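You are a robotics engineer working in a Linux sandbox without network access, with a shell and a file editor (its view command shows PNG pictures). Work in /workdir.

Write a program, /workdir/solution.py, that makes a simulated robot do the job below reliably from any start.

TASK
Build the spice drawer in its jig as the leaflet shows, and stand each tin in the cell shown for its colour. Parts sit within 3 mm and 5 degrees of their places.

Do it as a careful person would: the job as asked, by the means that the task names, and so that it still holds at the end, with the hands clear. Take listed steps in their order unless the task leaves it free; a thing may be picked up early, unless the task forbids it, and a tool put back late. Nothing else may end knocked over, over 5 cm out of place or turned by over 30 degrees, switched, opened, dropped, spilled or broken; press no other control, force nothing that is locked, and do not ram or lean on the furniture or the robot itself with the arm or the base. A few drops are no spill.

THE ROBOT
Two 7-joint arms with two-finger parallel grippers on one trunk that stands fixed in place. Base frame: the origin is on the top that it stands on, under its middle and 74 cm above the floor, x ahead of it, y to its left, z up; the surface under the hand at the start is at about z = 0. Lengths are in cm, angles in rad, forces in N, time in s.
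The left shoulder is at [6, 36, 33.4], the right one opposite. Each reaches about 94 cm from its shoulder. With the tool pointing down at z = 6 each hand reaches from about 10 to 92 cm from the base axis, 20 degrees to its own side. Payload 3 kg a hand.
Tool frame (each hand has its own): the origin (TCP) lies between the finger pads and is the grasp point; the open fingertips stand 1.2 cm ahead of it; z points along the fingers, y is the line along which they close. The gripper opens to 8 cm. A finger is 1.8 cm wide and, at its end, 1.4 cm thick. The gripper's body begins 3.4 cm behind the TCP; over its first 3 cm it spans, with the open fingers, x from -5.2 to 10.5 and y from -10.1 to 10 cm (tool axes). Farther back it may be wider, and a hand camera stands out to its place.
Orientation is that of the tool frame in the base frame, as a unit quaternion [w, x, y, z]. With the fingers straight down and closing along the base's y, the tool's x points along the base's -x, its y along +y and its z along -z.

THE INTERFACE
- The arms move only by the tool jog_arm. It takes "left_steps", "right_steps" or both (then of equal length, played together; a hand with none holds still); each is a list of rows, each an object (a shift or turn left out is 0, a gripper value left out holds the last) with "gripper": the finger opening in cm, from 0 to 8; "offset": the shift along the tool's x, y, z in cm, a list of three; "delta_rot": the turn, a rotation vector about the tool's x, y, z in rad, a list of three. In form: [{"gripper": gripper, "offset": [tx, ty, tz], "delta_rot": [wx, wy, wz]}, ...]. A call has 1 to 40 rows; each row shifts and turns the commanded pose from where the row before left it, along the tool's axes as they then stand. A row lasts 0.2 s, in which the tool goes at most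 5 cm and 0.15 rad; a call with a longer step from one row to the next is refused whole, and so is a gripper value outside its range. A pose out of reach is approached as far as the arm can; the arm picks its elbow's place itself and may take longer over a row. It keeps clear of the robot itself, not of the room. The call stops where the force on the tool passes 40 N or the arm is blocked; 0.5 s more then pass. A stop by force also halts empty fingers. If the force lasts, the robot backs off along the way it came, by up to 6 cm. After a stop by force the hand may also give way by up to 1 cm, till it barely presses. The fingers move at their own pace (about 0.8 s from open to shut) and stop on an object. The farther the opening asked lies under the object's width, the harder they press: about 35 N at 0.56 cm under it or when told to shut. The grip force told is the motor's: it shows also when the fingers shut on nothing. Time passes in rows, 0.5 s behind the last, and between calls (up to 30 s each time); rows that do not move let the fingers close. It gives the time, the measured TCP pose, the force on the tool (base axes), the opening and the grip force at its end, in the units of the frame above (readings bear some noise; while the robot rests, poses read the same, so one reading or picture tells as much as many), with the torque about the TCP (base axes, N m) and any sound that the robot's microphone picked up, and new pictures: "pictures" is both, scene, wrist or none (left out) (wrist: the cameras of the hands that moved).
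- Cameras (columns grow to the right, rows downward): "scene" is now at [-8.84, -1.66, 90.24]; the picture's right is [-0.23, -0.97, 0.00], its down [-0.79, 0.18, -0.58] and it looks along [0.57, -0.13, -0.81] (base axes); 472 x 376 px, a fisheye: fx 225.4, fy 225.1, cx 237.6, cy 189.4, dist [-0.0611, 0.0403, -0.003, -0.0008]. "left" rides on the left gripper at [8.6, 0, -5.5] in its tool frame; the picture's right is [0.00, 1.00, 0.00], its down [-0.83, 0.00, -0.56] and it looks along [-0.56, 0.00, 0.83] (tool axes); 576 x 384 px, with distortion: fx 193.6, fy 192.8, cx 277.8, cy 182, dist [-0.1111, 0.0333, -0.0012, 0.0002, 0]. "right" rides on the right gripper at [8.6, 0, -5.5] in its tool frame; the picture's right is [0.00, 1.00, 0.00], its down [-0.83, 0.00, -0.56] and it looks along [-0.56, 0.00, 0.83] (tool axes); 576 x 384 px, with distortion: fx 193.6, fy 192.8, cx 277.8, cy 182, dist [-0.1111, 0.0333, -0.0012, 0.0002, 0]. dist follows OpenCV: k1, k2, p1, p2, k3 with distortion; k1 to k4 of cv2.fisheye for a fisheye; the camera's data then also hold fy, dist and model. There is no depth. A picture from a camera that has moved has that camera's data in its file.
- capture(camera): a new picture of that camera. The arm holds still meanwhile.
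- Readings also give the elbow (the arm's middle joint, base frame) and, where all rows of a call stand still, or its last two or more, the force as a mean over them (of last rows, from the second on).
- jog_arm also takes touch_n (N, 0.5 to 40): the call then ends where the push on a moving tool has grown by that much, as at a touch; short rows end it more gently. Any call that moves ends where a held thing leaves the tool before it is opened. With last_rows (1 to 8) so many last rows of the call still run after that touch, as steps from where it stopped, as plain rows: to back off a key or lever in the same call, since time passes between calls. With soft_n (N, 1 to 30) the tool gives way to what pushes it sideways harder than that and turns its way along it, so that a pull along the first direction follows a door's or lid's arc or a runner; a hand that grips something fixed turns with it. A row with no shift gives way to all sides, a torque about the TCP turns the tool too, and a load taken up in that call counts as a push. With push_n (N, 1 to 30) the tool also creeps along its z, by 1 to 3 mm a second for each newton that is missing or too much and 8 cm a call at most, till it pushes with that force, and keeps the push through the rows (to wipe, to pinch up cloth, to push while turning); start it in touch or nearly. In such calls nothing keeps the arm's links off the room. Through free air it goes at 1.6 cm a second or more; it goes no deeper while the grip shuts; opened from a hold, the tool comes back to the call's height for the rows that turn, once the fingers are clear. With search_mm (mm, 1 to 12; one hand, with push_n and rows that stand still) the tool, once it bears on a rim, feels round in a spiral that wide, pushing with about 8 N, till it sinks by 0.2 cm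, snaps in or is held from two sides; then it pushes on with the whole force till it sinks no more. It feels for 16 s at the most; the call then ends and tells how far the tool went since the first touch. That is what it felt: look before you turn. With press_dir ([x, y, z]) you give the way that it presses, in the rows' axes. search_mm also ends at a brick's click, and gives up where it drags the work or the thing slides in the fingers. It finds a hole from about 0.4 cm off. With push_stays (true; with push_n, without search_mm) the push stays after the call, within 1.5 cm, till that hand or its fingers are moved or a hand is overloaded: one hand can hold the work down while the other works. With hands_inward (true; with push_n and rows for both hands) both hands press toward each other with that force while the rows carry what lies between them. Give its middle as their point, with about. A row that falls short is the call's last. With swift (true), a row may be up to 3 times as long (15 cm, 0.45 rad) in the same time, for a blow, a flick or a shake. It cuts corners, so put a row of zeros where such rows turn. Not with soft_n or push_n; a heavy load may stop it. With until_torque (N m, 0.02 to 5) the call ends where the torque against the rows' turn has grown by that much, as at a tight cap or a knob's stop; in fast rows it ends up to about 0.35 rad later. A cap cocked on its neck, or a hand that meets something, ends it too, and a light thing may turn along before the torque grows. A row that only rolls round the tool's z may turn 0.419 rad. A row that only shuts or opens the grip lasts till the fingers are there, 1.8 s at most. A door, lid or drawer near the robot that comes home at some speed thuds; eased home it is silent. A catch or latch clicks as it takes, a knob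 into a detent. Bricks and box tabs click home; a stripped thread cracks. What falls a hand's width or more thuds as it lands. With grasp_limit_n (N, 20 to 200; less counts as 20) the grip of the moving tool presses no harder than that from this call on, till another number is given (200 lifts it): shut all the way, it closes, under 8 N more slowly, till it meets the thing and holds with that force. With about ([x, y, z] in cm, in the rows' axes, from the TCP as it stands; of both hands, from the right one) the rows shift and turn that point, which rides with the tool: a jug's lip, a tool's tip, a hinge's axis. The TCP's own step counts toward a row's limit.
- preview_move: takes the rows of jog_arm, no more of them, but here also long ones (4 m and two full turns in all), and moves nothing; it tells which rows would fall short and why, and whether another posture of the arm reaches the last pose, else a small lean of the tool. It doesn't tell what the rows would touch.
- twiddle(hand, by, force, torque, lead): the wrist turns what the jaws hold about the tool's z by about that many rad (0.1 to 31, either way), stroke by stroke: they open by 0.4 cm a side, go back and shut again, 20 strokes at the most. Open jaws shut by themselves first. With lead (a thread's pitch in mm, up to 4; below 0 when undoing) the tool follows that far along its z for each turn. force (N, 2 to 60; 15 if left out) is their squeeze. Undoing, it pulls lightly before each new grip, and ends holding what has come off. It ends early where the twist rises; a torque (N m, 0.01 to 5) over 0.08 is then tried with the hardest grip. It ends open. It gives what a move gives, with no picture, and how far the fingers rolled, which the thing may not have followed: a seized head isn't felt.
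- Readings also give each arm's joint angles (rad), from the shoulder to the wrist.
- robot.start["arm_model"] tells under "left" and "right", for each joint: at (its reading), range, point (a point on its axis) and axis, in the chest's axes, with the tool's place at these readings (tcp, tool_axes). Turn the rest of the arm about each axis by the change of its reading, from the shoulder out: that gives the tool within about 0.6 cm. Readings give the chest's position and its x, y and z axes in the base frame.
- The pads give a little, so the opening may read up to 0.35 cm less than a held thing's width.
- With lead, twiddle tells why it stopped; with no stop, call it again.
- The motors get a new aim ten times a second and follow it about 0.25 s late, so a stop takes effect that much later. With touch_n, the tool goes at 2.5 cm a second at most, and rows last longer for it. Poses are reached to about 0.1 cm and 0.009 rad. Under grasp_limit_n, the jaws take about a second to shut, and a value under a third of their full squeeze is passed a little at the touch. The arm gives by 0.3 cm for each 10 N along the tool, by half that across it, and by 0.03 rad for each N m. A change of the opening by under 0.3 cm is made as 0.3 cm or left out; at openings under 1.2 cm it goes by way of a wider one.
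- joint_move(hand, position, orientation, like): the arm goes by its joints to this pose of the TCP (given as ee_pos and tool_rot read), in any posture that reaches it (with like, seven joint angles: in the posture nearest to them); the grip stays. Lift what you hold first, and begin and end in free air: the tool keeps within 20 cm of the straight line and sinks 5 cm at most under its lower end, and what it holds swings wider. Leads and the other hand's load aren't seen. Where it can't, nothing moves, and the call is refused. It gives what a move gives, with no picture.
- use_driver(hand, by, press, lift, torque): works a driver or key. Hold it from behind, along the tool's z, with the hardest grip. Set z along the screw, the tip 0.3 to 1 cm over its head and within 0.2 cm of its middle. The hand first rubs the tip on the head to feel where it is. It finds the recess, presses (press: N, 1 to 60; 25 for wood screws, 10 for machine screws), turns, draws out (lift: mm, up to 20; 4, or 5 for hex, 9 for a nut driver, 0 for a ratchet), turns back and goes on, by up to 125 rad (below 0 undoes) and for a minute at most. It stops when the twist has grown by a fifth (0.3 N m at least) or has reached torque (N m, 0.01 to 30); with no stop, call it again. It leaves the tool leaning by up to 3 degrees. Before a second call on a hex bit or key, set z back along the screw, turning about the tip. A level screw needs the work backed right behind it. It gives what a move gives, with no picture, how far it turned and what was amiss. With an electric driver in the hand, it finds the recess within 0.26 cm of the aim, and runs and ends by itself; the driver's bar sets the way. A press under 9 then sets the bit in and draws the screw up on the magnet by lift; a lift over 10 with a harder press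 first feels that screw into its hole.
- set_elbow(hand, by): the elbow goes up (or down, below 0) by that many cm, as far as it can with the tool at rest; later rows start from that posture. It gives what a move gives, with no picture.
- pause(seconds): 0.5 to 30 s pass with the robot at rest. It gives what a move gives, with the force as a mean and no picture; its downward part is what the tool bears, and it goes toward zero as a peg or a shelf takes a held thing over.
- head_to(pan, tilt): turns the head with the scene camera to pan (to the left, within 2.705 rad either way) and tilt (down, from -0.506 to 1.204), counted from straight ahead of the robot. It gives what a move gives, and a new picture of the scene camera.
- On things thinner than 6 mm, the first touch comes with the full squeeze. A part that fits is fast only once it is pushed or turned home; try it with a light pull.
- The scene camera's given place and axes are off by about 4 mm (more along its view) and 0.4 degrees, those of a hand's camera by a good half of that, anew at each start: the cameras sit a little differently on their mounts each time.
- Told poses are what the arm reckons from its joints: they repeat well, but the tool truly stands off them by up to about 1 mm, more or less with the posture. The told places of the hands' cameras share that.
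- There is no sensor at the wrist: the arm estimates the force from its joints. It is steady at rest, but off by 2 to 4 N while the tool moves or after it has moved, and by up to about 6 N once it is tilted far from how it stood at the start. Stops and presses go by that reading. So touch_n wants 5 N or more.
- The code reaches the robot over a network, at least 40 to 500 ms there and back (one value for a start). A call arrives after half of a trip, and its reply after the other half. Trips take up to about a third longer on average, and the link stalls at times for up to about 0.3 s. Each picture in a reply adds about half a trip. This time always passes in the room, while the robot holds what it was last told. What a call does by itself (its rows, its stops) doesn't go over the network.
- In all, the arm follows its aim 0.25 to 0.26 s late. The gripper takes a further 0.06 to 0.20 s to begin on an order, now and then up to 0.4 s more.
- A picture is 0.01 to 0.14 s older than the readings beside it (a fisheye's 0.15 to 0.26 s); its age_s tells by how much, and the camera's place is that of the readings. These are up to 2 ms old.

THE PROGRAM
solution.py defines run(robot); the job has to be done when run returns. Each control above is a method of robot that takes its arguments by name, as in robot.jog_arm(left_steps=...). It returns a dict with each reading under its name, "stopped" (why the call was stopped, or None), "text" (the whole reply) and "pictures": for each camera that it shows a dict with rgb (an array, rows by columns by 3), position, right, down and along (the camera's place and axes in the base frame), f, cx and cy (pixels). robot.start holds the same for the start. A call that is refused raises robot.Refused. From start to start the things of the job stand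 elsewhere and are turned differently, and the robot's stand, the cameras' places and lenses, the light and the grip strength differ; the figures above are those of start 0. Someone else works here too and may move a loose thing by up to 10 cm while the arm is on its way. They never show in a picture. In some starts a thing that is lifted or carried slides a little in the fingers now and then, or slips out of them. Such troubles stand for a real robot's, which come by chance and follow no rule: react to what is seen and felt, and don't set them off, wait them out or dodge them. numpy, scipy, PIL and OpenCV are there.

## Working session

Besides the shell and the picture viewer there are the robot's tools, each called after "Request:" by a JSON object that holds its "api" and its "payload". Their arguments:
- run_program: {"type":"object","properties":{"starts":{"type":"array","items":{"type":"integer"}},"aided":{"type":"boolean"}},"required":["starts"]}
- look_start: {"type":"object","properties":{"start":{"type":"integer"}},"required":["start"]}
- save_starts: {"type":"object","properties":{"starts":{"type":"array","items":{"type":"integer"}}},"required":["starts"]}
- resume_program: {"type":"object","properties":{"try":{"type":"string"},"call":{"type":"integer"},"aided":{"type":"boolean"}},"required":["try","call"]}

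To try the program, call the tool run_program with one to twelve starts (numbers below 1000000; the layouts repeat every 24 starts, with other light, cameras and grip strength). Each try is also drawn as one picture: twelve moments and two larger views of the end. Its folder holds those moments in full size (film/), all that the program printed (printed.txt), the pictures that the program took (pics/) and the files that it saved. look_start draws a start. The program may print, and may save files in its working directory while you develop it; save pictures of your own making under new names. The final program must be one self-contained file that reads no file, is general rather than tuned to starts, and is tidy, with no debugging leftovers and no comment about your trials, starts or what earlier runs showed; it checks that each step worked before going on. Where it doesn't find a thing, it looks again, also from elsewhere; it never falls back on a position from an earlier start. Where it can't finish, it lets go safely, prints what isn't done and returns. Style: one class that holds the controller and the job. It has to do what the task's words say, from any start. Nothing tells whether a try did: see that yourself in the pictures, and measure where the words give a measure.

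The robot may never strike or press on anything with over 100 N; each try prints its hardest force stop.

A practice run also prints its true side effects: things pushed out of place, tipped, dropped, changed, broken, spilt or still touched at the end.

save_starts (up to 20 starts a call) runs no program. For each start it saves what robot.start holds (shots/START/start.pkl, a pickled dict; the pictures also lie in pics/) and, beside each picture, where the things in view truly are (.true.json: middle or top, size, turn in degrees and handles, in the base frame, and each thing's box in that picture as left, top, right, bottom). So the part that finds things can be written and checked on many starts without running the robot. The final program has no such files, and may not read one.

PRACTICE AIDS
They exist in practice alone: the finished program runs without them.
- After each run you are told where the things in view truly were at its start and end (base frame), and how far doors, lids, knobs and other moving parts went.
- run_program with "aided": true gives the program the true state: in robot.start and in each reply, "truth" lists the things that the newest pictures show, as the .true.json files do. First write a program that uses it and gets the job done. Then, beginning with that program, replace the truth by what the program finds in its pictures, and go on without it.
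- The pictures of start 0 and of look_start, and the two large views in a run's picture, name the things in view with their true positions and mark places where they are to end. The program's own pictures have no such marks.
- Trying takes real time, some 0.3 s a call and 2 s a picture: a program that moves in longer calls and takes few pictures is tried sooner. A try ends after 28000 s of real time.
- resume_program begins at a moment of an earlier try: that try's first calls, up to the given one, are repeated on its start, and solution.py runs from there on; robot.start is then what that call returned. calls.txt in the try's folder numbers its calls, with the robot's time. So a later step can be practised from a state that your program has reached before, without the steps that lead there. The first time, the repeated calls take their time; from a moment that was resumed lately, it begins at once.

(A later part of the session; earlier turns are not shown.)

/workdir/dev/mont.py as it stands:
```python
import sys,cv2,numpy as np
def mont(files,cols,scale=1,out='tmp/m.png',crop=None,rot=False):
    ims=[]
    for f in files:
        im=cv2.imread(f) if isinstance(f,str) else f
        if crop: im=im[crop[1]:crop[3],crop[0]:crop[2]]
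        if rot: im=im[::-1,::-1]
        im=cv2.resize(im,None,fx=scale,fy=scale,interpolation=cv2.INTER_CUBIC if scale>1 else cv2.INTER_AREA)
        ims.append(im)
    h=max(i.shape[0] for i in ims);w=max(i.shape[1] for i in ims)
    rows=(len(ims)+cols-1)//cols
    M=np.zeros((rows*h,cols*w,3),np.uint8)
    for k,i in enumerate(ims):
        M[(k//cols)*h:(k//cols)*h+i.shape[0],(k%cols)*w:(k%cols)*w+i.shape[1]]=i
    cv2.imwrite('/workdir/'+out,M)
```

View /workdir/tmp/a.png

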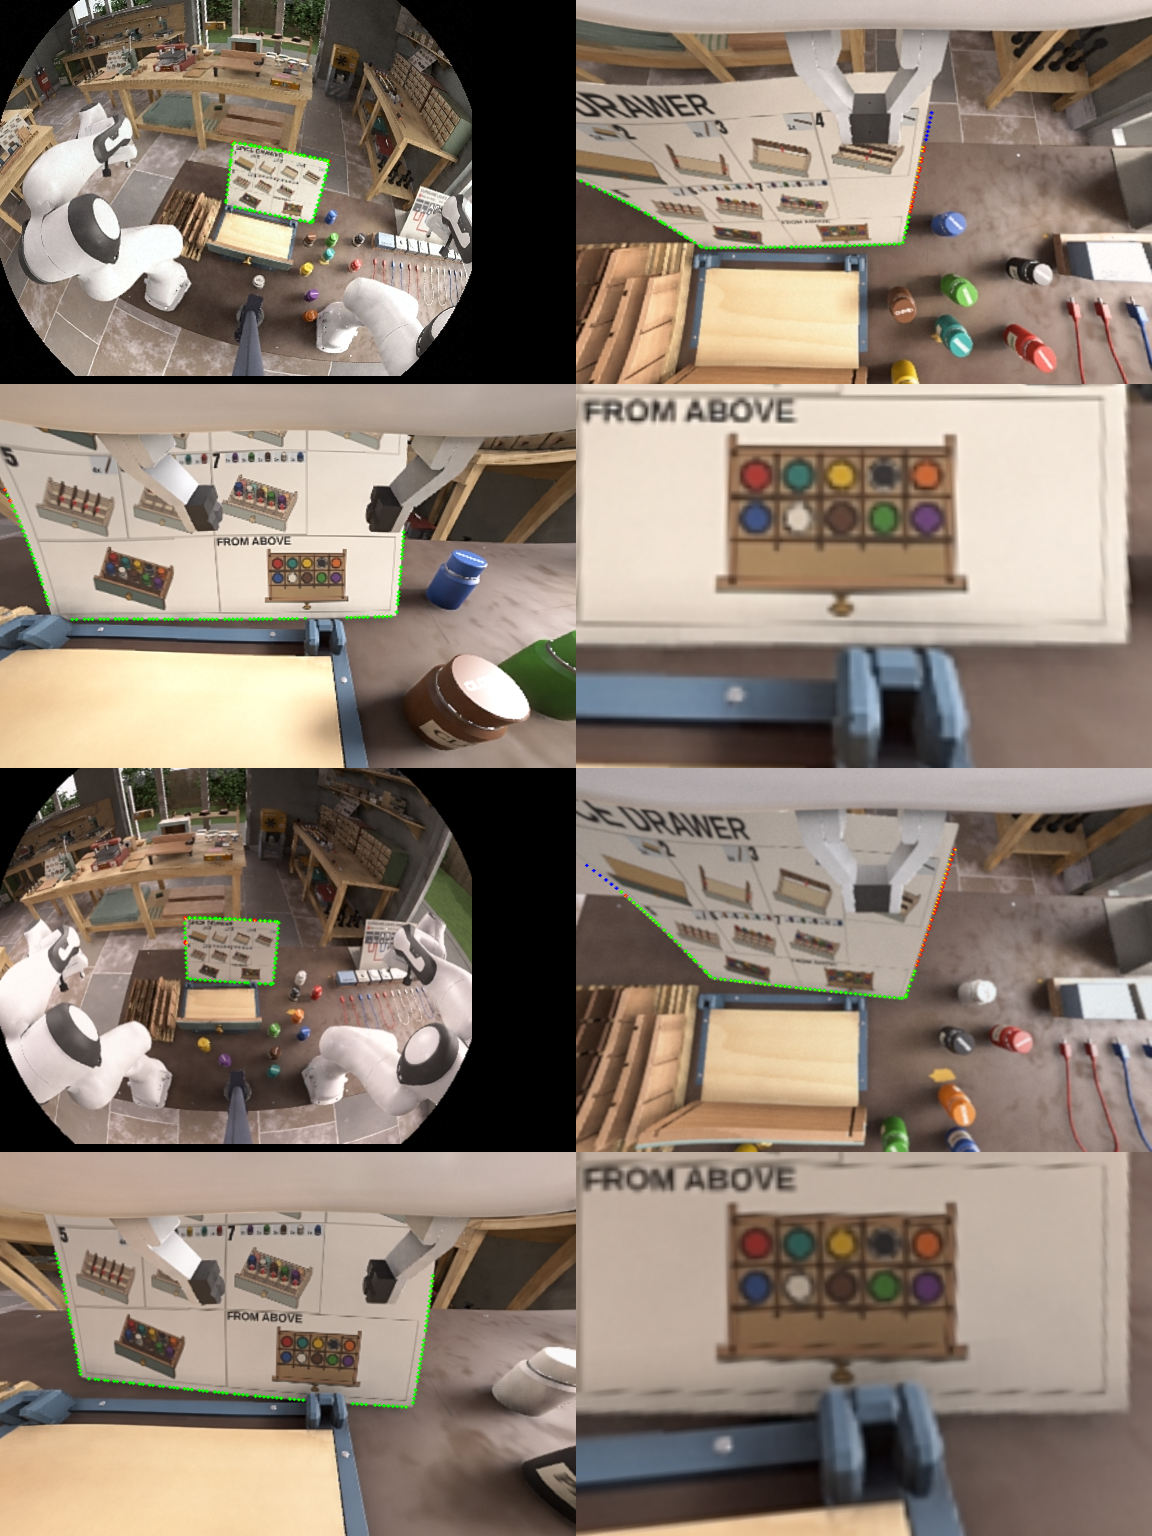

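```bash
cd /workdir && ls src dev && cat src/a_head.py src/b_vision.py
```

```text
dev:
c1.py
e1.py
e2.py
e3.py
e4.py
e5.py
e6.py
e7.py
e8.py
e9.py
f1.py
f2.py
f3.py
f4.py
f5.py
f6.py
ft.py
kin.py
lib.py
mont.py
mv.py
tr.py
viz.py

src:
a_head.py
b_vision.py
c_kit.py
d_tins.py
"""Build the spice drawer in its jig and stand the tins in their cells. Lengths in cm, angles in rad."""
from types import SimpleNamespace as Record

import cv2
import numpy as np
from scipy.ndimage import gaussian_filter1d, maximum_filter
from scipy.optimize import linear_sum_assignment
from scipy.spatial import cKDTree
from scipy.spatial.transform import Rotation


# ---------------------------------------------------------------- poses (4 x 4 matrices)

def pose(place=(0, 0, 0), turn=(0, 0, 0)):
    T = np.eye(4)
    T[:3, :3] = cv2.Rodrigues(np.array(turn, float))[0]
    T[:3, 3] = place
    return T


def inverse(T):
    S = np.eye(4)
    S[:3, :3] = T[:3, :3].T
    S[:3, 3] = -T[:3, :3].T @ T[:3, 3]
    return S


def carry(T, points):
    return np.asarray(points, float) @ T[:3, :3].T + T[:3, 3]


def turn_of(T):
    return Rotation.from_matrix(T[:3, :3]).as_rotvec()


def yaw_of(T):
    return float(np.arctan2(-T[0, 1], T[1, 1]))


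def wrap(angle):
    return (angle + np.pi) % (2 * np.pi) - np.pi


def downward(place=(0, 0, 0), yaw=0.0, pitch=0.0):
    """Tool pose with the fingers down; a positive pitch tips them away from the camera's side."""
    return pose(place, (0, 0, yaw)) @ pose(turn=(0, np.pi - pitch, 0))


def shifted(T, by):
    return pose(by) @ T


# ---------------------------------------------------------------- shapes, and frames that carry them

def within(points, boxes):
    p = points[..., None, :]
    return ((p > boxes[:, :, 0]) & (p < boxes[:, :, 1])).all(-1).any(-1)


def merged_blocks(full, planes):
    """A few boxes that cover the full cells of a grid."""
    left, blocks = full.copy(), []
    while left.any():
        low = np.argwhere(left)[0]
        high = low + 1
        for a in range(3):
            while high[a] < full.shape[a] and full[tuple(map(slice, low, high + np.eye(3, dtype=int)[a]))].all():
                high[a] += 1
        left[tuple(map(slice, low, high))] = False
        blocks.append([(planes[a][low[a]], planes[a][high[a]]) for a in range(3)])
    return np.array(blocks)


def make_shape(solids, cuts=(), vague=(), spacing=0.2):
    """Boxes (x0, x1, y0, y1, z0, z1) less some cuts: the solid blocks, and points along the edges.

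    Edges inside the vague boxes are only roughly known and are not matched to pictures."""
    solids, cuts, vague = (np.sort(np.array(b, float).reshape(-1, 3, 2)) for b in (solids, cuts, vague))
    planes = [np.unique(np.r_[solids, cuts][:, a].round(3)) for a in range(3)]
    centres = np.stack(np.meshgrid(*[(p[1:] + p[:-1]) / 2 for p in planes], indexing='ij'), -1)
    full = within(centres, solids) & ~within(centres, cuts)
    points, axes, lines = [], [], []
    for a in range(3):
        b, c = (a + 1) % 3, (a + 2) % 3
        cells = np.pad(full, 1).transpose(a, b, c)[1:-1]
        corner = cells[:, 1:, 1:] ^ cells[:, :-1, 1:] ^ cells[:, 1:, :-1] ^ cells[:, :-1, :-1]
        for j, k in zip(*np.nonzero(corner.any(0))):
            for low, high in planes[a][np.flatnonzero(np.diff(np.r_[0, corner[:, j, k], 0]))].reshape(-1, 2):
                count = max(1, int((high - low) / spacing) - 1)
                p = np.empty((count, 3))
                p[:, a] = (low + high) / 2 + (np.arange(count) - (count - 1) / 2) * spacing
                p[:, b], p[:, c] = planes[b][j], planes[c][k]
                points.append(p)
                axes.append(np.tile(np.eye(3)[a], (count, 1)))
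                lines.append(np.full(count, len(lines)))
    points, axes, lines = map(np.concatenate, (points, axes, lines))
    return Record(blocks=merged_blocks(full, planes), points=points, axes=axes, lines=lines,
                  crisp=~within(points, vague))


def make_play(sigma=0.0):
    """How far a frame stands off its supposed pose (shift, turn), and how far it may."""
    return Record(off=np.zeros(6), sigma=np.zeros(6) + sigma)


def make_frame(local, parent=None, play=None, shape=None):
    return Record(local=local, parent=parent, play=play or make_play(), shape=shape)


def relative(frame):
    return frame.local @ pose(frame.play.off[:3], frame.play.off[3:])


def world(frame):
    return world(frame.parent) @ relative(frame) if frame.parent else relative(frame)


def chain(frame):
    return [frame] + chain(frame.parent) if frame else []


def hides(body, eye, points):
    """Which of the points the body hides from the eye."""
    back = inverse(world(body))
    eye = carry(back, eye)
    way = carry(back, points) - eye
    way[np.abs(way) < 1e-9] = 1e-9
    slabs = (body.shape.blocks + [0.01, -0.01] - eye[:, None]) / way[:, None, :, None]
    enter, leave = slabs.min(-1).max(-1), slabs.max(-1).min(-1)
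    return ((enter < leave) & (leave > 0) & (enter < 1)).any(1)


# ---------------------------------------------------------------- pictures

def told_pose(picture):
    T = pose(picture['position'])
    T[:3, :3] = Rotation.from_matrix(np.c_[picture['right'], picture['down'], picture['along']]).as_matrix()
    return T


def make_view(picture, camera, tool=None):
    """A picture with its camera's frame, the bodies to match in it, and the screens that only stand in the way."""
    return Record(rgb=picture['rgb'].astype(np.float32), camera=camera, tool=tool, bodies=[],
                  screens=[tool] if tool else [], fisheye=picture.get('model') == 'fisheye',
                  focal=np.array([picture['f'], picture.get('fy', picture['f'])]),
                  centre=np.array([picture['cx'], picture['cy']]), dist=np.array(picture['dist'], float))


def eye_of(view):
    return world(view.camera)[:3, 3]


def project(view, points):
    x, y, z = np.moveaxis(carry(inverse(world(view.camera)), points), -1, 0)
    if view.fisheye:
        r = np.hypot(x, y) + 1e-9
        angle = np.minimum(np.arctan2(r, z), 1.5)
        gain = angle * np.polyval(np.r_[view.dist[::-1], 1], angle ** 2) / r
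        return np.stack([x * gain, y * gain], -1) * view.focal + view.centre
    k1, k2, p1, p2, k3 = view.dist
    z = np.maximum(z, 0.2 * np.hypot(x, y) + 1e-6)
    x, y = x / z, y / z
    r2 = x * x + y * y
    gain = 1 + r2 * (k1 + r2 * (k2 + r2 * k3))
    return np.stack([x * gain + 2 * p1 * x * y + p2 * (r2 + 2 * x * x),
                     y * gain + 2 * p2 * x * y + p1 * (r2 + 2 * y * y)], -1) * view.focal + view.centre


def sample(image, pixels):
    """The image's values at an array of pixel places."""
    flat = pixels.reshape(-1, 2).astype(np.float32)
    grid = np.pad(flat, ((0, 1024 - len(flat) % 1024), (0, 0))).reshape(-1, 1024, 2)
    values = cv2.remap(image, grid, None, cv2.INTER_LINEAR, borderMode=cv2.BORDER_REPLICATE)
    return values.reshape(-1, image.shape[2])[:len(flat)].reshape(*pixels.shape[:-1], image.shape[2])


def in_picture(view, pixels):
    inside = ((pixels > 4) & (pixels < np.array(view.rgb.shape[1::-1]) - 5)).all(-1)
    if view.fisheye:
        inside &= np.linalg.norm((pixels - view.centre) / view.focal, axis=-1) < 0.98
    return inside


def sees(view, points):
    seen, eye = in_picture(view, project(view, points)), eye_of(view)
    for body in view.bodies + view.screens:
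        seen[seen] = ~hides(body, eye, points[seen])
    return seen


def edge_normals(view, points, axes):
    """Where edge points lie in the picture, and the direction across the edge there."""
    pixels = project(view, points)
    along = project(view, points + 0.01 * axes) - pixels
    along /= np.linalg.norm(along, axis=-1, keepdims=True) + 1e-12
    return pixels, along[..., ::-1] * [1, -1]


def visible_edges(view, gap=2.5, pitch=5):
    """For each body the edge points in sight that no like edge runs close to: points, directions, line numbers."""
    found = []
    for body in view.bodies:
        T = world(body)
        points, axes = carry(T, body.shape.points), body.shape.axes @ T[:3, :3].T
        rays = points - eye_of(view)
        broadside = np.abs((rays * axes).sum(1)) < 0.96 * np.linalg.norm(rays, axis=1)
        index = np.flatnonzero(sees(view, points) & broadside)
        found.append((index, *edge_normals(view, points[index], axes[index])))
    pixels, normals = (np.concatenate([f[i] for f in found]) for i in (1, 2))
    i, j = cKDTree(pixels).query_pairs(gap + 2.5, output_type='ndarray').T
    apart = np.abs(((pixels[j] - pixels[i]) * normals[i]).sum(1))
    close = (apart > 0.7) & (apart < gap) & (np.abs((normals[i] * normals[j]).sum(1)) > 0.9)
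    alone = ~np.isin(np.arange(len(pixels)), np.r_[i[close], j[close]])
    edges = []
    for body, (index, pixels, _) in zip(view.bodies, found):
        keep, alone = alone[:len(index)] & body.shape.crisp[index], alone[len(index):]
        cells = np.c_[body.shape.lines[index], pixels // pitch][keep]
        index = index[keep][np.unique(cells, axis=0, return_index=True)[1]]
        edges.append((body.shape.points[index], body.shape.axes[index], body.shape.lines[index]))
    return edges


def snap(view, pixels, normals, reach):
    """The offset along each normal to the likeliest colour step, and how far to trust it (0 to 1)."""
    steps = np.arange(-reach - 3, reach + 3.01, 0.5)
    normals = normals[:, None, None]
    across = pixels[:, None, None] + normals * steps[:, None, None]
    strip = sample(view.rgb, across + normals[..., ::-1] * [1, -1] * np.array([[-1.5], [0], [1.5]])).mean(2)
    slope = 2 * np.linalg.norm(gaussian_filter1d(strip, 1.6, axis=1, order=1, mode='nearest'), axis=-1)
    clear = slope / (0.025 * strip.mean((1, 2)) + 1.5)[:, None]
    peak = (slope >= np.roll(slope, 1, 1)) & (slope >= np.roll(slope, -1, 1)) & (np.abs(steps) <= reach)
    best = (peak * np.sqrt(clear) * np.exp(-(steps / reach) ** 2)).argmax(1).clip(1, len(steps) - 2)
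    row = np.arange(len(pixels))
    before, top, after = (slope[row, best + k] for k in (-1, 0, 1))
    offset = steps[best] + 0.25 * ((after - before) / np.maximum(2 * top - before - after, 1e-6)).clip(-1, 1)
    return offset, peak[row, best] * ((clear[row, best] - 0.6) / 2).clip(0, 1)


def slopes_of(view, blur):
    """The picture's colour gradients, in units of what just shows as an edge."""
    image = cv2.GaussianBlur(view.rgb, (0, 0), blur)
    unit = (0.025 * cv2.GaussianBlur(image.mean(-1), (0, 0), 3) + 1.5)[..., None] * 8 / max(blur, 1)
    return [cv2.Sobel(image, cv2.CV_32F, a, 1 - a) / unit for a in (1, 0)]


def support(view, points, axes, slopes):
    """For each edge point whether the picture shows an edge there that runs its way (1) or across it (-1)."""
    pixels, normals = edge_normals(view, points, axes)
    du, dv = (sample(s, pixels) for s in slopes)
    across = np.linalg.norm(du * normals[..., :1] + dv * normals[..., 1:], axis=-1)
    along = np.linalg.norm(du * normals[..., 1:] - dv * normals[..., :1], axis=-1)
    return in_picture(view, pixels) * (across - along) / (np.hypot(across, along) + 1)


def grid(*ranges):
    return np.stack(np.meshgrid(*ranges, indexing='ij'), -1).reshape(-1, len(ranges)).astype(float)


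def span(half, step):
    return np.arange(-round(half / step), round(half / step) + 1) * step


def search(views, body, offsets, blur=1.3):
    """Move the body by that one of the offsets (shift, turn) at which its edges show best. Gives that support."""
    turns = Rotation.from_rotvec(offsets[:, 3:]).as_matrix()
    total, weight = np.zeros(len(offsets)), 1e-9
    for view in views:
        points, axes, lines = next(e for b, e in zip(view.bodies, visible_edges(view, 1, 7)) if b is body)
        if len(points):
            share = np.bincount(lines)[lines] ** -0.5
            slopes, T = slopes_of(view, blur), world(body)
            for part in np.array_split(np.arange(len(offsets)), 1 + len(offsets) * len(points) // 300000):
                R = turns[part].transpose(0, 2, 1)
                total[part] += support(view, carry(T, points @ R + offsets[part, None, :3]),
                                       axes @ R @ T[:3, :3].T, slopes) @ share
            weight += share.sum()
    best = offsets[total.argmax()]
    body.local = relative(body) @ pose(best[:3], best[3:])
    body.play.off[:] = 0
    return total.max() / weight


def fit(views, plays, reaches=(4, 3, 2)):
    """Adjust the plays till the bodies' edges lie on those in the views. Leaves each body's share of found edges."""
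    plays = list({id(play): play for play in plays}.values())
    slots = {id(play): slice(6 * k, 6 * k + 6) for k, play in enumerate(plays)}
    prior = np.concatenate([np.maximum(play.sigma, 1e-6) for play in plays]) ** -2.0
    for reach in reaches:
        matches = []
        for view in views:
            for body, (points, axes, lines) in zip(view.bodies, visible_edges(view)):
                body.hits = []
                if len(points):
                    T = world(body)
                    pixels, normals = edge_normals(view, carry(T, points), axes @ T[:3, :3].T)
                    offset, trust = snap(view, pixels, normals, reach)
                    crowd = 1 + np.bincount(lines)[lines] / 6
                    matches.append((view, body, points, pixels + normals * offset[:, None], normals, trust, crowd))
        for last in (False, False, True):
            H, g = np.diag(prior), -prior * np.concatenate([play.off for play in plays])
            for view, body, points, goals, normals, trust, crowd in matches:
                points = carry(world(body), points)
                pixels = project(view, points)
                miss = ((goals - pixels) * normals).sum(1)
                rate = ((project(view, points + 0.001 * np.eye(3)[:, None]) - pixels) * normals).sum(-1).T / 0.001
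                J = np.zeros((len(points), len(prior)))
                for sign, frames in ((1, chain(body)), (-1, chain(view.camera))):
                    for frame in (f for f in frames if id(f.play) in slots):
                        T = world(frame)
                        J[:, slots[id(frame.play)]] += sign * np.c_[
                            rate @ T[:3, :3] @ pose(turn=-frame.play.off[3:])[:3, :3],
                            np.cross(points - T[:3, 3], rate) @ T[:3, :3]]
                weight = 2 * trust / crowd / (1 + (miss / (0.35 * reach)) ** 2)
                H += J.T @ (J * weight[:, None])
                g += J.T @ (weight * miss)
                if last:
                    body.hits.extend((np.abs(miss) < 1.2) & (trust > 0.15))
            step = np.linalg.solve(H, g)
            for play in plays:
                play.off += step[slots[id(play)]]
    spread = np.sqrt(np.diag(np.linalg.inv(H)))
    for play in plays:
        play.error = spread[slots[id(play)]]


def found_share(*bodies):
    hits = [hit for body in bodies for hit in body.hits]
    return sum(hits) / max(len(hits), 15)
```

```bash
cd /workdir && cat src/c_kit.py src/d_tins.py && cat dev/ft.py dev/mv.py dev/kin.py
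```

```text
# ---------------------------------------------------------------- the kit
# The jig's frame lies on the table under the middle of the drawer front's inner face, x towards the back.
# A board's frame lies in the middle of its lower edge, x along it.

def mirrored(*boxes):
    return list(boxes) + [(x0, x1, -y1, -y0, z0, z1) for x0, x1, y0, y1, z0, z1 in boxes]


def notches(places, y0, y1, z0, z1):
    return [(x - 0.35, x + 0.35, y0, y1, z0, z1) for x in places]


def side_shape(inner):
    return make_shape([(-9.6, 10.4, -0.6, 0.6, 0, 5.2), (-10.4, -9.6, -0.3, 0.3, 0, 5.2)],
                 notches((-4.3, 1.7, 8), 0, 0.6 * inner, 0, 5.2),
                 vague=[(7.4, 8.6, -1, 1, -1, 6), (-11, -9.61, -1, 1, -1, 6)])


FLOOR, RACK_FLOOR, WALL_TOP, FRONT_TOP = 0.8, 0.6, 6.0, 8.2
DRAWER = make_shape([(0, 18.25, -15.9, 15.9, 0, FLOOR), (-1.6, 0, -17.5, 17.5, 0, FRONT_TOP)],
               mirrored((-0.83, 0, 14.95, 15.65, FLOOR, FRONT_TOP)))
FACE = make_shape([(-2.07, -1.6, -17.5, 17.5, 0, FRONT_TOP)])
FIXTURES = make_shape([(-7.5, 22.5, 19.5, 45.5, 0, 2.1), (-5.5, -2.07, -2, 2, 2, 6)]
                 + mirrored((18.1, 21.5, 13.6, 17.2, 0, 3.6)), spacing=50)
LEFT_SIDE, RIGHT_SIDE = side_shape(-1), side_shape(1)
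BACK = make_shape([(-14.7, 14.7, -0.6, 0.6, 0, 5.2), (-15.25, 15.25, -0.3, 0.3, 0, 5.2)],
             notches((-9, -3, 3, 9), -0.6, -0.05, 0, 5.2), vague=[(14.6, 16, -1, 1, -1, 6), (-16, -14.6, -1, 1, -1, 6)])
LONG = make_shape([(-15.23, 15.23, -0.3, 0.3, 0, 3.6)], notches((-9, -3, 3, 9), -0.3, 0.3, 1.77, 3.6))
SHORT = make_shape([(-6.7, 6.7, -0.3, 0.3, 0, 3.6)], notches((-5.35, 0.65), -0.3, 0.3, 0, 1.83))
RACKED = [(LEFT_SIDE,7.1,21.5),(RIGHT_SIDE,7.1,25.2),(BACK,7.5,28.9),(LONG,7.5,32.6),(LONG,7.5,36.3),(SHORT,15.9,40),(SHORT,15.9,43.7),(SHORT,-1,40),(SHORT,-1,43.7)]


def gripper_shape(opening):
    """What of the hand shows in its own camera, a little enlarged, in the tool's frame."""
    half = opening / 2
    return make_shape([(-3.4, 3.4, -10.2, 10.2, -9, -3.3)] + mirrored(
        (-1.1, 1.1, half - 0.02, half + 1.6, -1.2, 1.4), (-1.25, 1.25, half + 0.2, half + 2.3, -2.2, -1.2),
        (-1.25, 1.25, half + 0.2, half + 2.9, -3.3, -2.2)), spacing=50)


# ---------------------------------------------------------------- tins

TIN_TOP, TIN_RADIUS, CAP_RADIUS = 6.9, 2.3, 1.9


def ring(radius, z, angles):
    return np.c_[radius * np.cos(angles), radius * np.sin(angles), np.full(len(angles), z)]


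def tin_shape(step):
    """The edges that a tin shows to an eye in the direction of its x: rims, neck ring and outline."""
    points, axes = [], []
    for radius, z, half in ((CAP_RADIUS - 0.03, TIN_TOP, 3.1), (TIN_RADIUS, 0, 1.0)):
        for angles in np.array_split(span(half, step / radius), round(half * 1.3)):
            points.append(ring(radius, z, angles))
            axes.append(ring(1, 0, angles + np.pi / 2))
    for radius, z, half in ((TIN_RADIUS, 2.5, 1.9), (CAP_RADIUS, 6.05, 0.5)):
        for y in (-radius, radius):
            points.append(grid([0], [y], z + span(half, step)))
            axes.append(np.tile([0, 0, 1.0], (len(points[-1]), 1)))
    blocks = [[(-r * a, r * a), (-r * b, r * b), (0.05, top)] for r, top in ((TIN_RADIUS, 4.7), (CAP_RADIUS, 6.85))
              for a, b in ((0.88, 0.35), (0.35, 0.88), (0.67, 0.67))]
    lines = np.repeat(np.arange(len(points)), [len(p) for p in points])
    return Record(points=np.concatenate(points), axes=np.concatenate(axes), lines=lines,
                  crisp=np.ones(len(lines), bool), blocks=np.array(blocks))


TIN, ROUGH_TIN = tin_shape(0.2), tin_shape(0.9)


def facing(view, tin):
    """The tin as a body for this view."""
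    x, y, _ = carry(inverse(world(tin)), eye_of(view))
    return make_frame(pose(turn=(0, 0, np.arctan2(y, x))), tin, shape=TIN)


def turned_to(eye, feet, vectors):
    """Vectors of the tin's shape, turned as the eye sees them on a tin at each of these feet."""
    way = eye[:2] - feet[:, :2]
    c, s = (way / np.linalg.norm(way, axis=1, keepdims=True).clip(1e-6)).T[:, :, None]
    x, y, z = vectors.T
    return np.stack([c * x - s * y, s * x + c * y, z + 0 * c], -1)


def tin_scores(view, feet):
    """How well a tin standing at each foot point would suit the picture; nan where its cap is out of sight."""
    eye, slopes = eye_of(view), slopes_of(view, 1.0)
    seen = np.flatnonzero(np.all([sees(view, feet + p) for p in ring(2, TIN_TOP, np.arange(4) * np.pi / 2)], 0))
    scores = np.full(len(feet), np.nan)
    rim = ROUGH_TIN.points[:, 2] == TIN_TOP
    for part in np.array_split(seen, 1 + len(seen) // 8000):
        points = turned_to(eye, feet[part], ROUGH_TIN.points) + feet[part, None]
        shown = support(view, points, turned_to(eye, feet[part], ROUGH_TIN.axes), slopes)
        slant = (np.linalg.norm(eye[:2] - feet[part, :2], axis=1) / (eye[2] - 3) * 1.5).clip(0, 1) / 2
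        scores[part] = shown[:, rim].mean(1) * (1 - slant) + shown[:, ~rim].mean(1) * slant
    return scores

import sys,glob,json,os,pickle,time; sys.path.insert(0,'/workdir/dev')
for _f in sorted(glob.glob('/workdir/src/[a-z]_*.py')): exec(compile(open(_f).read(),_f,'exec'))
from mont import mont
np.set_printoptions(precision=3,suppress=True,linewidth=170)
def load(f):
    f=f.replace('.png','').replace('.json','')
    p=json.load(open(f+'.json')); p['rgb']=cv2.imread(f+'.png')[...,::-1].copy()
    return p
def start(i): return pickle.load(open(f'/workdir/shots/{i}/start.pkl','rb'))
def told_mount(d,h):
    T=pose(d[h+'_ee_pos']); T[:3,:3]=Rotation.from_matrix(np.array(d['arm_model'][h]['tool_axes']).T).as_matrix()
    return inverse(T)@told_pose(d['pictures'][h])
def handview(f,M,mp,w,sig=(.05,.05,.05,.0015,.0015,.0015)):
    p=load(f); tool=make_frame(told_pose(p)@inverse(M),play=make_play(sig),shape=gripper_shape(w))
    v=make_view(p,make_frame(M,tool,mp),tool); v.name=f
    return v
def sceneview(f):
    p=load(f) if isinstance(f,str) else f
    return make_view(p,make_frame(told_pose(p),play=make_play((.4,.4,.5,.005,.005,.005))))
def overlay(v,s=2,reach=3,rot=True):
    im=cv2.resize(np.clip(v.rgb,0,255).astype(np.uint8)[...,::-1],None,fx=s,fy=s,interpolation=cv2.INTER_CUBIC)
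    for b,(P,A,L) in zip(v.bodies,visible_edges(v) if v.bodies else []):
        if not len(P): continue
        T=world(b); px,n=edge_normals(v,carry(T,P),A@T[:3,:3].T); o,t=snap(v,px,n,reach)
        for a,nn,oo,tt in zip(px,n,o,t):
            c=(0,255,0) if abs(oo)<1.2 and tt>.15 else (0,0,255) if tt>.15 else (255,0,0)
            f=lambda q:tuple(int(round(x*16)) for x in (q+.5)*s-.5)
            cv2.circle(im,f(a),18,c,-1,cv2.LINE_AA,4)
            if tt>.15: cv2.line(im,f(a),f(a+nn*oo),(0,255,255),1,cv2.LINE_AA,4)
    return im[::-1,::-1].copy() if rot and not v.fisheye else im
def edge_table(views,shape,reach=4,minn=8):
    D={}
    for v in views:
        for b,(P,A,L) in zip(v.bodies,visible_edges(v)):
            if b.shape is not shape or not len(P): continue
            T=world(b); W=carry(T,P); px,n=edge_normals(v,W,A@T[:3,:3].T); o,t=snap(v,px,n,reach)
            rate=((project(v,W+0.001*np.eye(3)[:,None])-px)*n).sum(-1).T/0.001@T[:3,:3]
            for k in range(len(P)):
                if t[k]>.2: D.setdefault(L[k],[]).append(np.r_[rate[k],o[k],t[k]])
    for l,r in sorted(D.items()):
        r=np.array(r)
        if len(r)<minn: continue
        x=np.zeros(3)
        for _ in range(8):
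            w=r[:,4]/(1+((r[:,3]-r[:,:3]@x)/.7)**2); H=r[:,:3].T@(r[:,:3]*w[:,None])+np.eye(3)*60; x=np.linalg.solve(H,r[:,:3].T@(w*r[:,3]))
        P=shape.points[shape.lines==l]
        print('xyz'[shape.axes[shape.lines==l][0].argmax()],np.round(P.mean(0),2),len(r),'shift',np.round(x,2),'sd',np.round(np.sqrt(np.diag(np.linalg.inv(H))),2),'mad %.2f'%np.median(np.abs(r[:,3]-r[:,:3]@x)))
JY={6:-3,13:-3,14:-3,15:-3,16:-3,17:-3,19:-3,5:2,9:2,0:17,3:17,11:17,7:27}
def JJ(i):
    i%=24
    return (25. if i in (8,17) else 30.),float(JY.get(i,7))
RECS={int(f.split('start')[1].split('/')[0]):f for f in sorted(glob.glob('/workdir/runs/01[12]_start*/rec.pkl'))}
def rec(i):
    r=pickle.load(open(RECS[i],'rb')); mp={h:make_play((.17,.17,.17,.003,.003,.003)) for h in ('left','right')}; V=[]
    for tag,h,p,w,ql,qr in r['pics']:
        if h=='scene': v=sceneview(p)
        else:
            M=told_mount(r['start'],h); tool=make_frame(told_pose(p)@inverse(M),play=make_play((.05,.05,.05,.0015,.0015,.0015)),shape=gripper_shape(max(w,.1)))
            v=make_view(p,make_frame(M,tool,mp[h]),tool)
        v.tag=tag; v.hand=h; v.q={'left':ql,'right':qr}; V.append(v)
    return r,V,mp
def bgr(v): 
    im=v.rgb.astype(np.uint8)[...,::-1]
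    return im if v.fisheye else im[::-1,::-1]
def calib(i):
    r,V,mp=rec(i); jig=make_frame(pose((*JJ(i),0)),play=make_play((1,1,0,0,0,.01)),shape=DRAWER); face=make_frame(np.eye(4),jig,shape=FACE); fx=make_frame(np.eye(4),jig,shape=FIXTURES)
    for v in V: v.bodies=[jig,face]; v.screens+=[fx]
    W=[v for v in V if not v.fisheye]
    fit(W,[jig.play,*mp.values()]+[v.tool.play for v in W],(6,4,3,2))
    fit(V[:1],[V[0].camera.play],(4,3,2))
    return r,V,mp,jig
def plane(v,o,u,w,nu,nv):
    g=np.asarray(o,float)+np.arange(nu)[None,:,None]*np.asarray(u,float)+np.arange(nv)[:,None,None]*np.asarray(w,float)
    return sample(v.rgb,project(v,g)).astype(np.uint8)[...,::-1].copy()
np.set_printoptions(precision=2,suppress=True,linewidth=170)
class Mv:
    def __init__(s,robot):
        s.r=robot; s.last=robot.start
        s.cmd={h:s.pose(h) for h in ('left','right')}
    def pose(s,h):
        return np.array(s.last[h+'_ee_pos'],float),qmat(s.last[h+'_tool_rot'])
    def rows(s,p0,R0,p1,R1,step=4.,turn=0.14,grip=None):
        rv=Rot.from_matrix(R0.T@R1).as_rotvec()
        n=max(1,int(np.ceil(max(np.linalg.norm(p1-p0)/step,np.linalg.norm(rv)/turn))))
        out=[];R=R0;dR=Rot.from_rotvec(rv/n).as_matrix()
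        for i in range(n):
            row={'offset':(R.T@(p1-p0)/n).tolist(),'delta_rot':(rv/n).tolist()}
            if grip is not None: row['gripper']=grip
            out.append(row); R=R@dR
        return out
    def go(s,h,p,R=None,step=4.,grip=None,tag='',still=0,**kw):
        p0,R0=s.cmd[h]; p=np.array(p,float)
        if R is None: R=R0
        rows=s.rows(p0,R0,p,R,step,grip=grip)+[{}]*still
        s.cmd[h]=(p,R)
        while rows:
            s.last=s.r.jog_arm(**{h+'_steps':rows[:40]},**kw); rows=rows[40:]
            if s.last['stopped']:
                print('STOPPED',s.last['stopped']); s.cmd[h]=s.pose(h); break
        p1,R1=s.pose(h)
        print(tag,h[0],p,'err',p1-p,1000*Rot.from_matrix(R1@R.T).as_rotvec(),'t',s.last['time_s'],'F',s.last[h+'_wrist_force'],s.last[h+'_torque'],'w',s.last[h+'_width'])
        return s.last
    def exact(s,h,p,R,n=2,tag='',**kw):
        p=np.array(p,float)
        s.go(h,p,R,tag=tag,**kw)
        for _ in range(n):
            p1,R1=s.pose(h); pc,Rc=s.cmd[h]
            if np.linalg.norm(p-p1)<0.025 and Rot.from_matrix(R@R1.T).magnitude()<0.002: break
            s.go(h,pc+p-p1,R@R1.T@Rc,tag='  fix')
        p1,R1=s.pose(h)
        print('   final',p1-p,1000*Rot.from_matrix(R1@R.T).as_rotvec())
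    def rel(s,h,d,**kw):
        return s.go(h,s.cmd[h][0]+d,None,**kw)
    def grip(s,h,w,**kw):
        s.last=s.r.jog_arm(**{h+'_steps':[{'gripper':w}]},**kw)
        print('  grip',s.last[h+'_width'],s.last[h+'_grasp_force'],s.last[h+'_wrist_force'],s.last[h+'_torque'],s.pose(h)[0])
import sys; sys.path.insert(0,'/workdir/dev')
from lib import *
class Kin:
    def __init__(s,m,chest=(0,0,33.4)):
        s.at=np.array(m['at']); s.lo,s.hi=np.array(m['range']).T
        s.pt=np.array(m['point'])+chest; s.ax=np.array(m['axis']); s.ax/=np.linalg.norm(s.ax,axis=1,keepdims=True)
        s.tcp=np.array(m['tcp'])+chest; s.R0=Rot.from_matrix(np.array(m['tool_axes']).T).as_matrix()
    def fk(s,q):
        R=np.eye(3);t=np.zeros(3);P=[];A=[]
        E=Rot.from_rotvec(s.ax*(q-s.at)[:,None]).as_matrix()
        for i in range(7):
            P.append(R@s.pt[i]+t);A.append(R@s.ax[i])
            t=t+R@(s.pt[i]-E[i]@s.pt[i]);R=R@E[i]
        return R@s.tcp+t,R@s.R0,np.array(P),np.array(A)
    def ik(s,p,R,q,fix=None,it=60):
        q=np.array(q,float)
        for _ in range(it):
            p1,R1,P,A=s.fk(q)
            e=np.r_[(p-p1)/30,Rot.from_matrix(R@R1.T).as_rotvec()]
            if np.abs(e).max()<1e-4: return q
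            J=np.r_[np.cross(A,p1-P).T/30,A.T]
            if fix is not None: J[:,fix]=0
            dq=J.T@np.linalg.solve(J@J.T+1e-4*np.eye(6),e)
            q+=dq*min(1,0.4/np.abs(dq).max())
        return None
    def margin(s,q): return np.minimum(q-s.lo,s.hi-q)
if __name__=='__main__':
    d=pickle.load(open('/workdir/shots/0/start.pkl','rb'))
    K=Kin(d['arm_model']['left'])
    np.set_printoptions(precision=2,suppress=True,linewidth=150)
    print(K.fk(np.array([-1.107,-1.005,1.672,3.032,1.573,0.962,-2.525]))[:2])
    rng=np.random.default_rng(0)
    for p,R in [([26.3,37,3.4],down()),([26.3,37,12],down()),([31.3,37,3.4],down()),([31.3,37,12],down()),([26.3,37,3.4],down(0,-15)),([26.3,37,12],down(0,-15)),([32.5,26,12],down()),([33.6,18.5,12],down())]:
        S=[]
        for k in range(150):
            q=K.ik(np.array(p),R,rng.uniform(K.lo,K.hi))
            if q is None: continue
            q=(q-(K.lo+K.hi)/2+np.pi)%(2*np.pi)-np.pi+(K.lo+K.hi)/2
            if K.margin(q).min()>0.0: S.append((K.margin(q).min(),q))
        S.sort(key=lambda x:-x[0])
        print(p,len(S))
        for m,q in S[::max(1,len(S)//8)]: print('   ',round(m,2),q,K.fk(q)[2][3],K.fk(q)[2][4])
```

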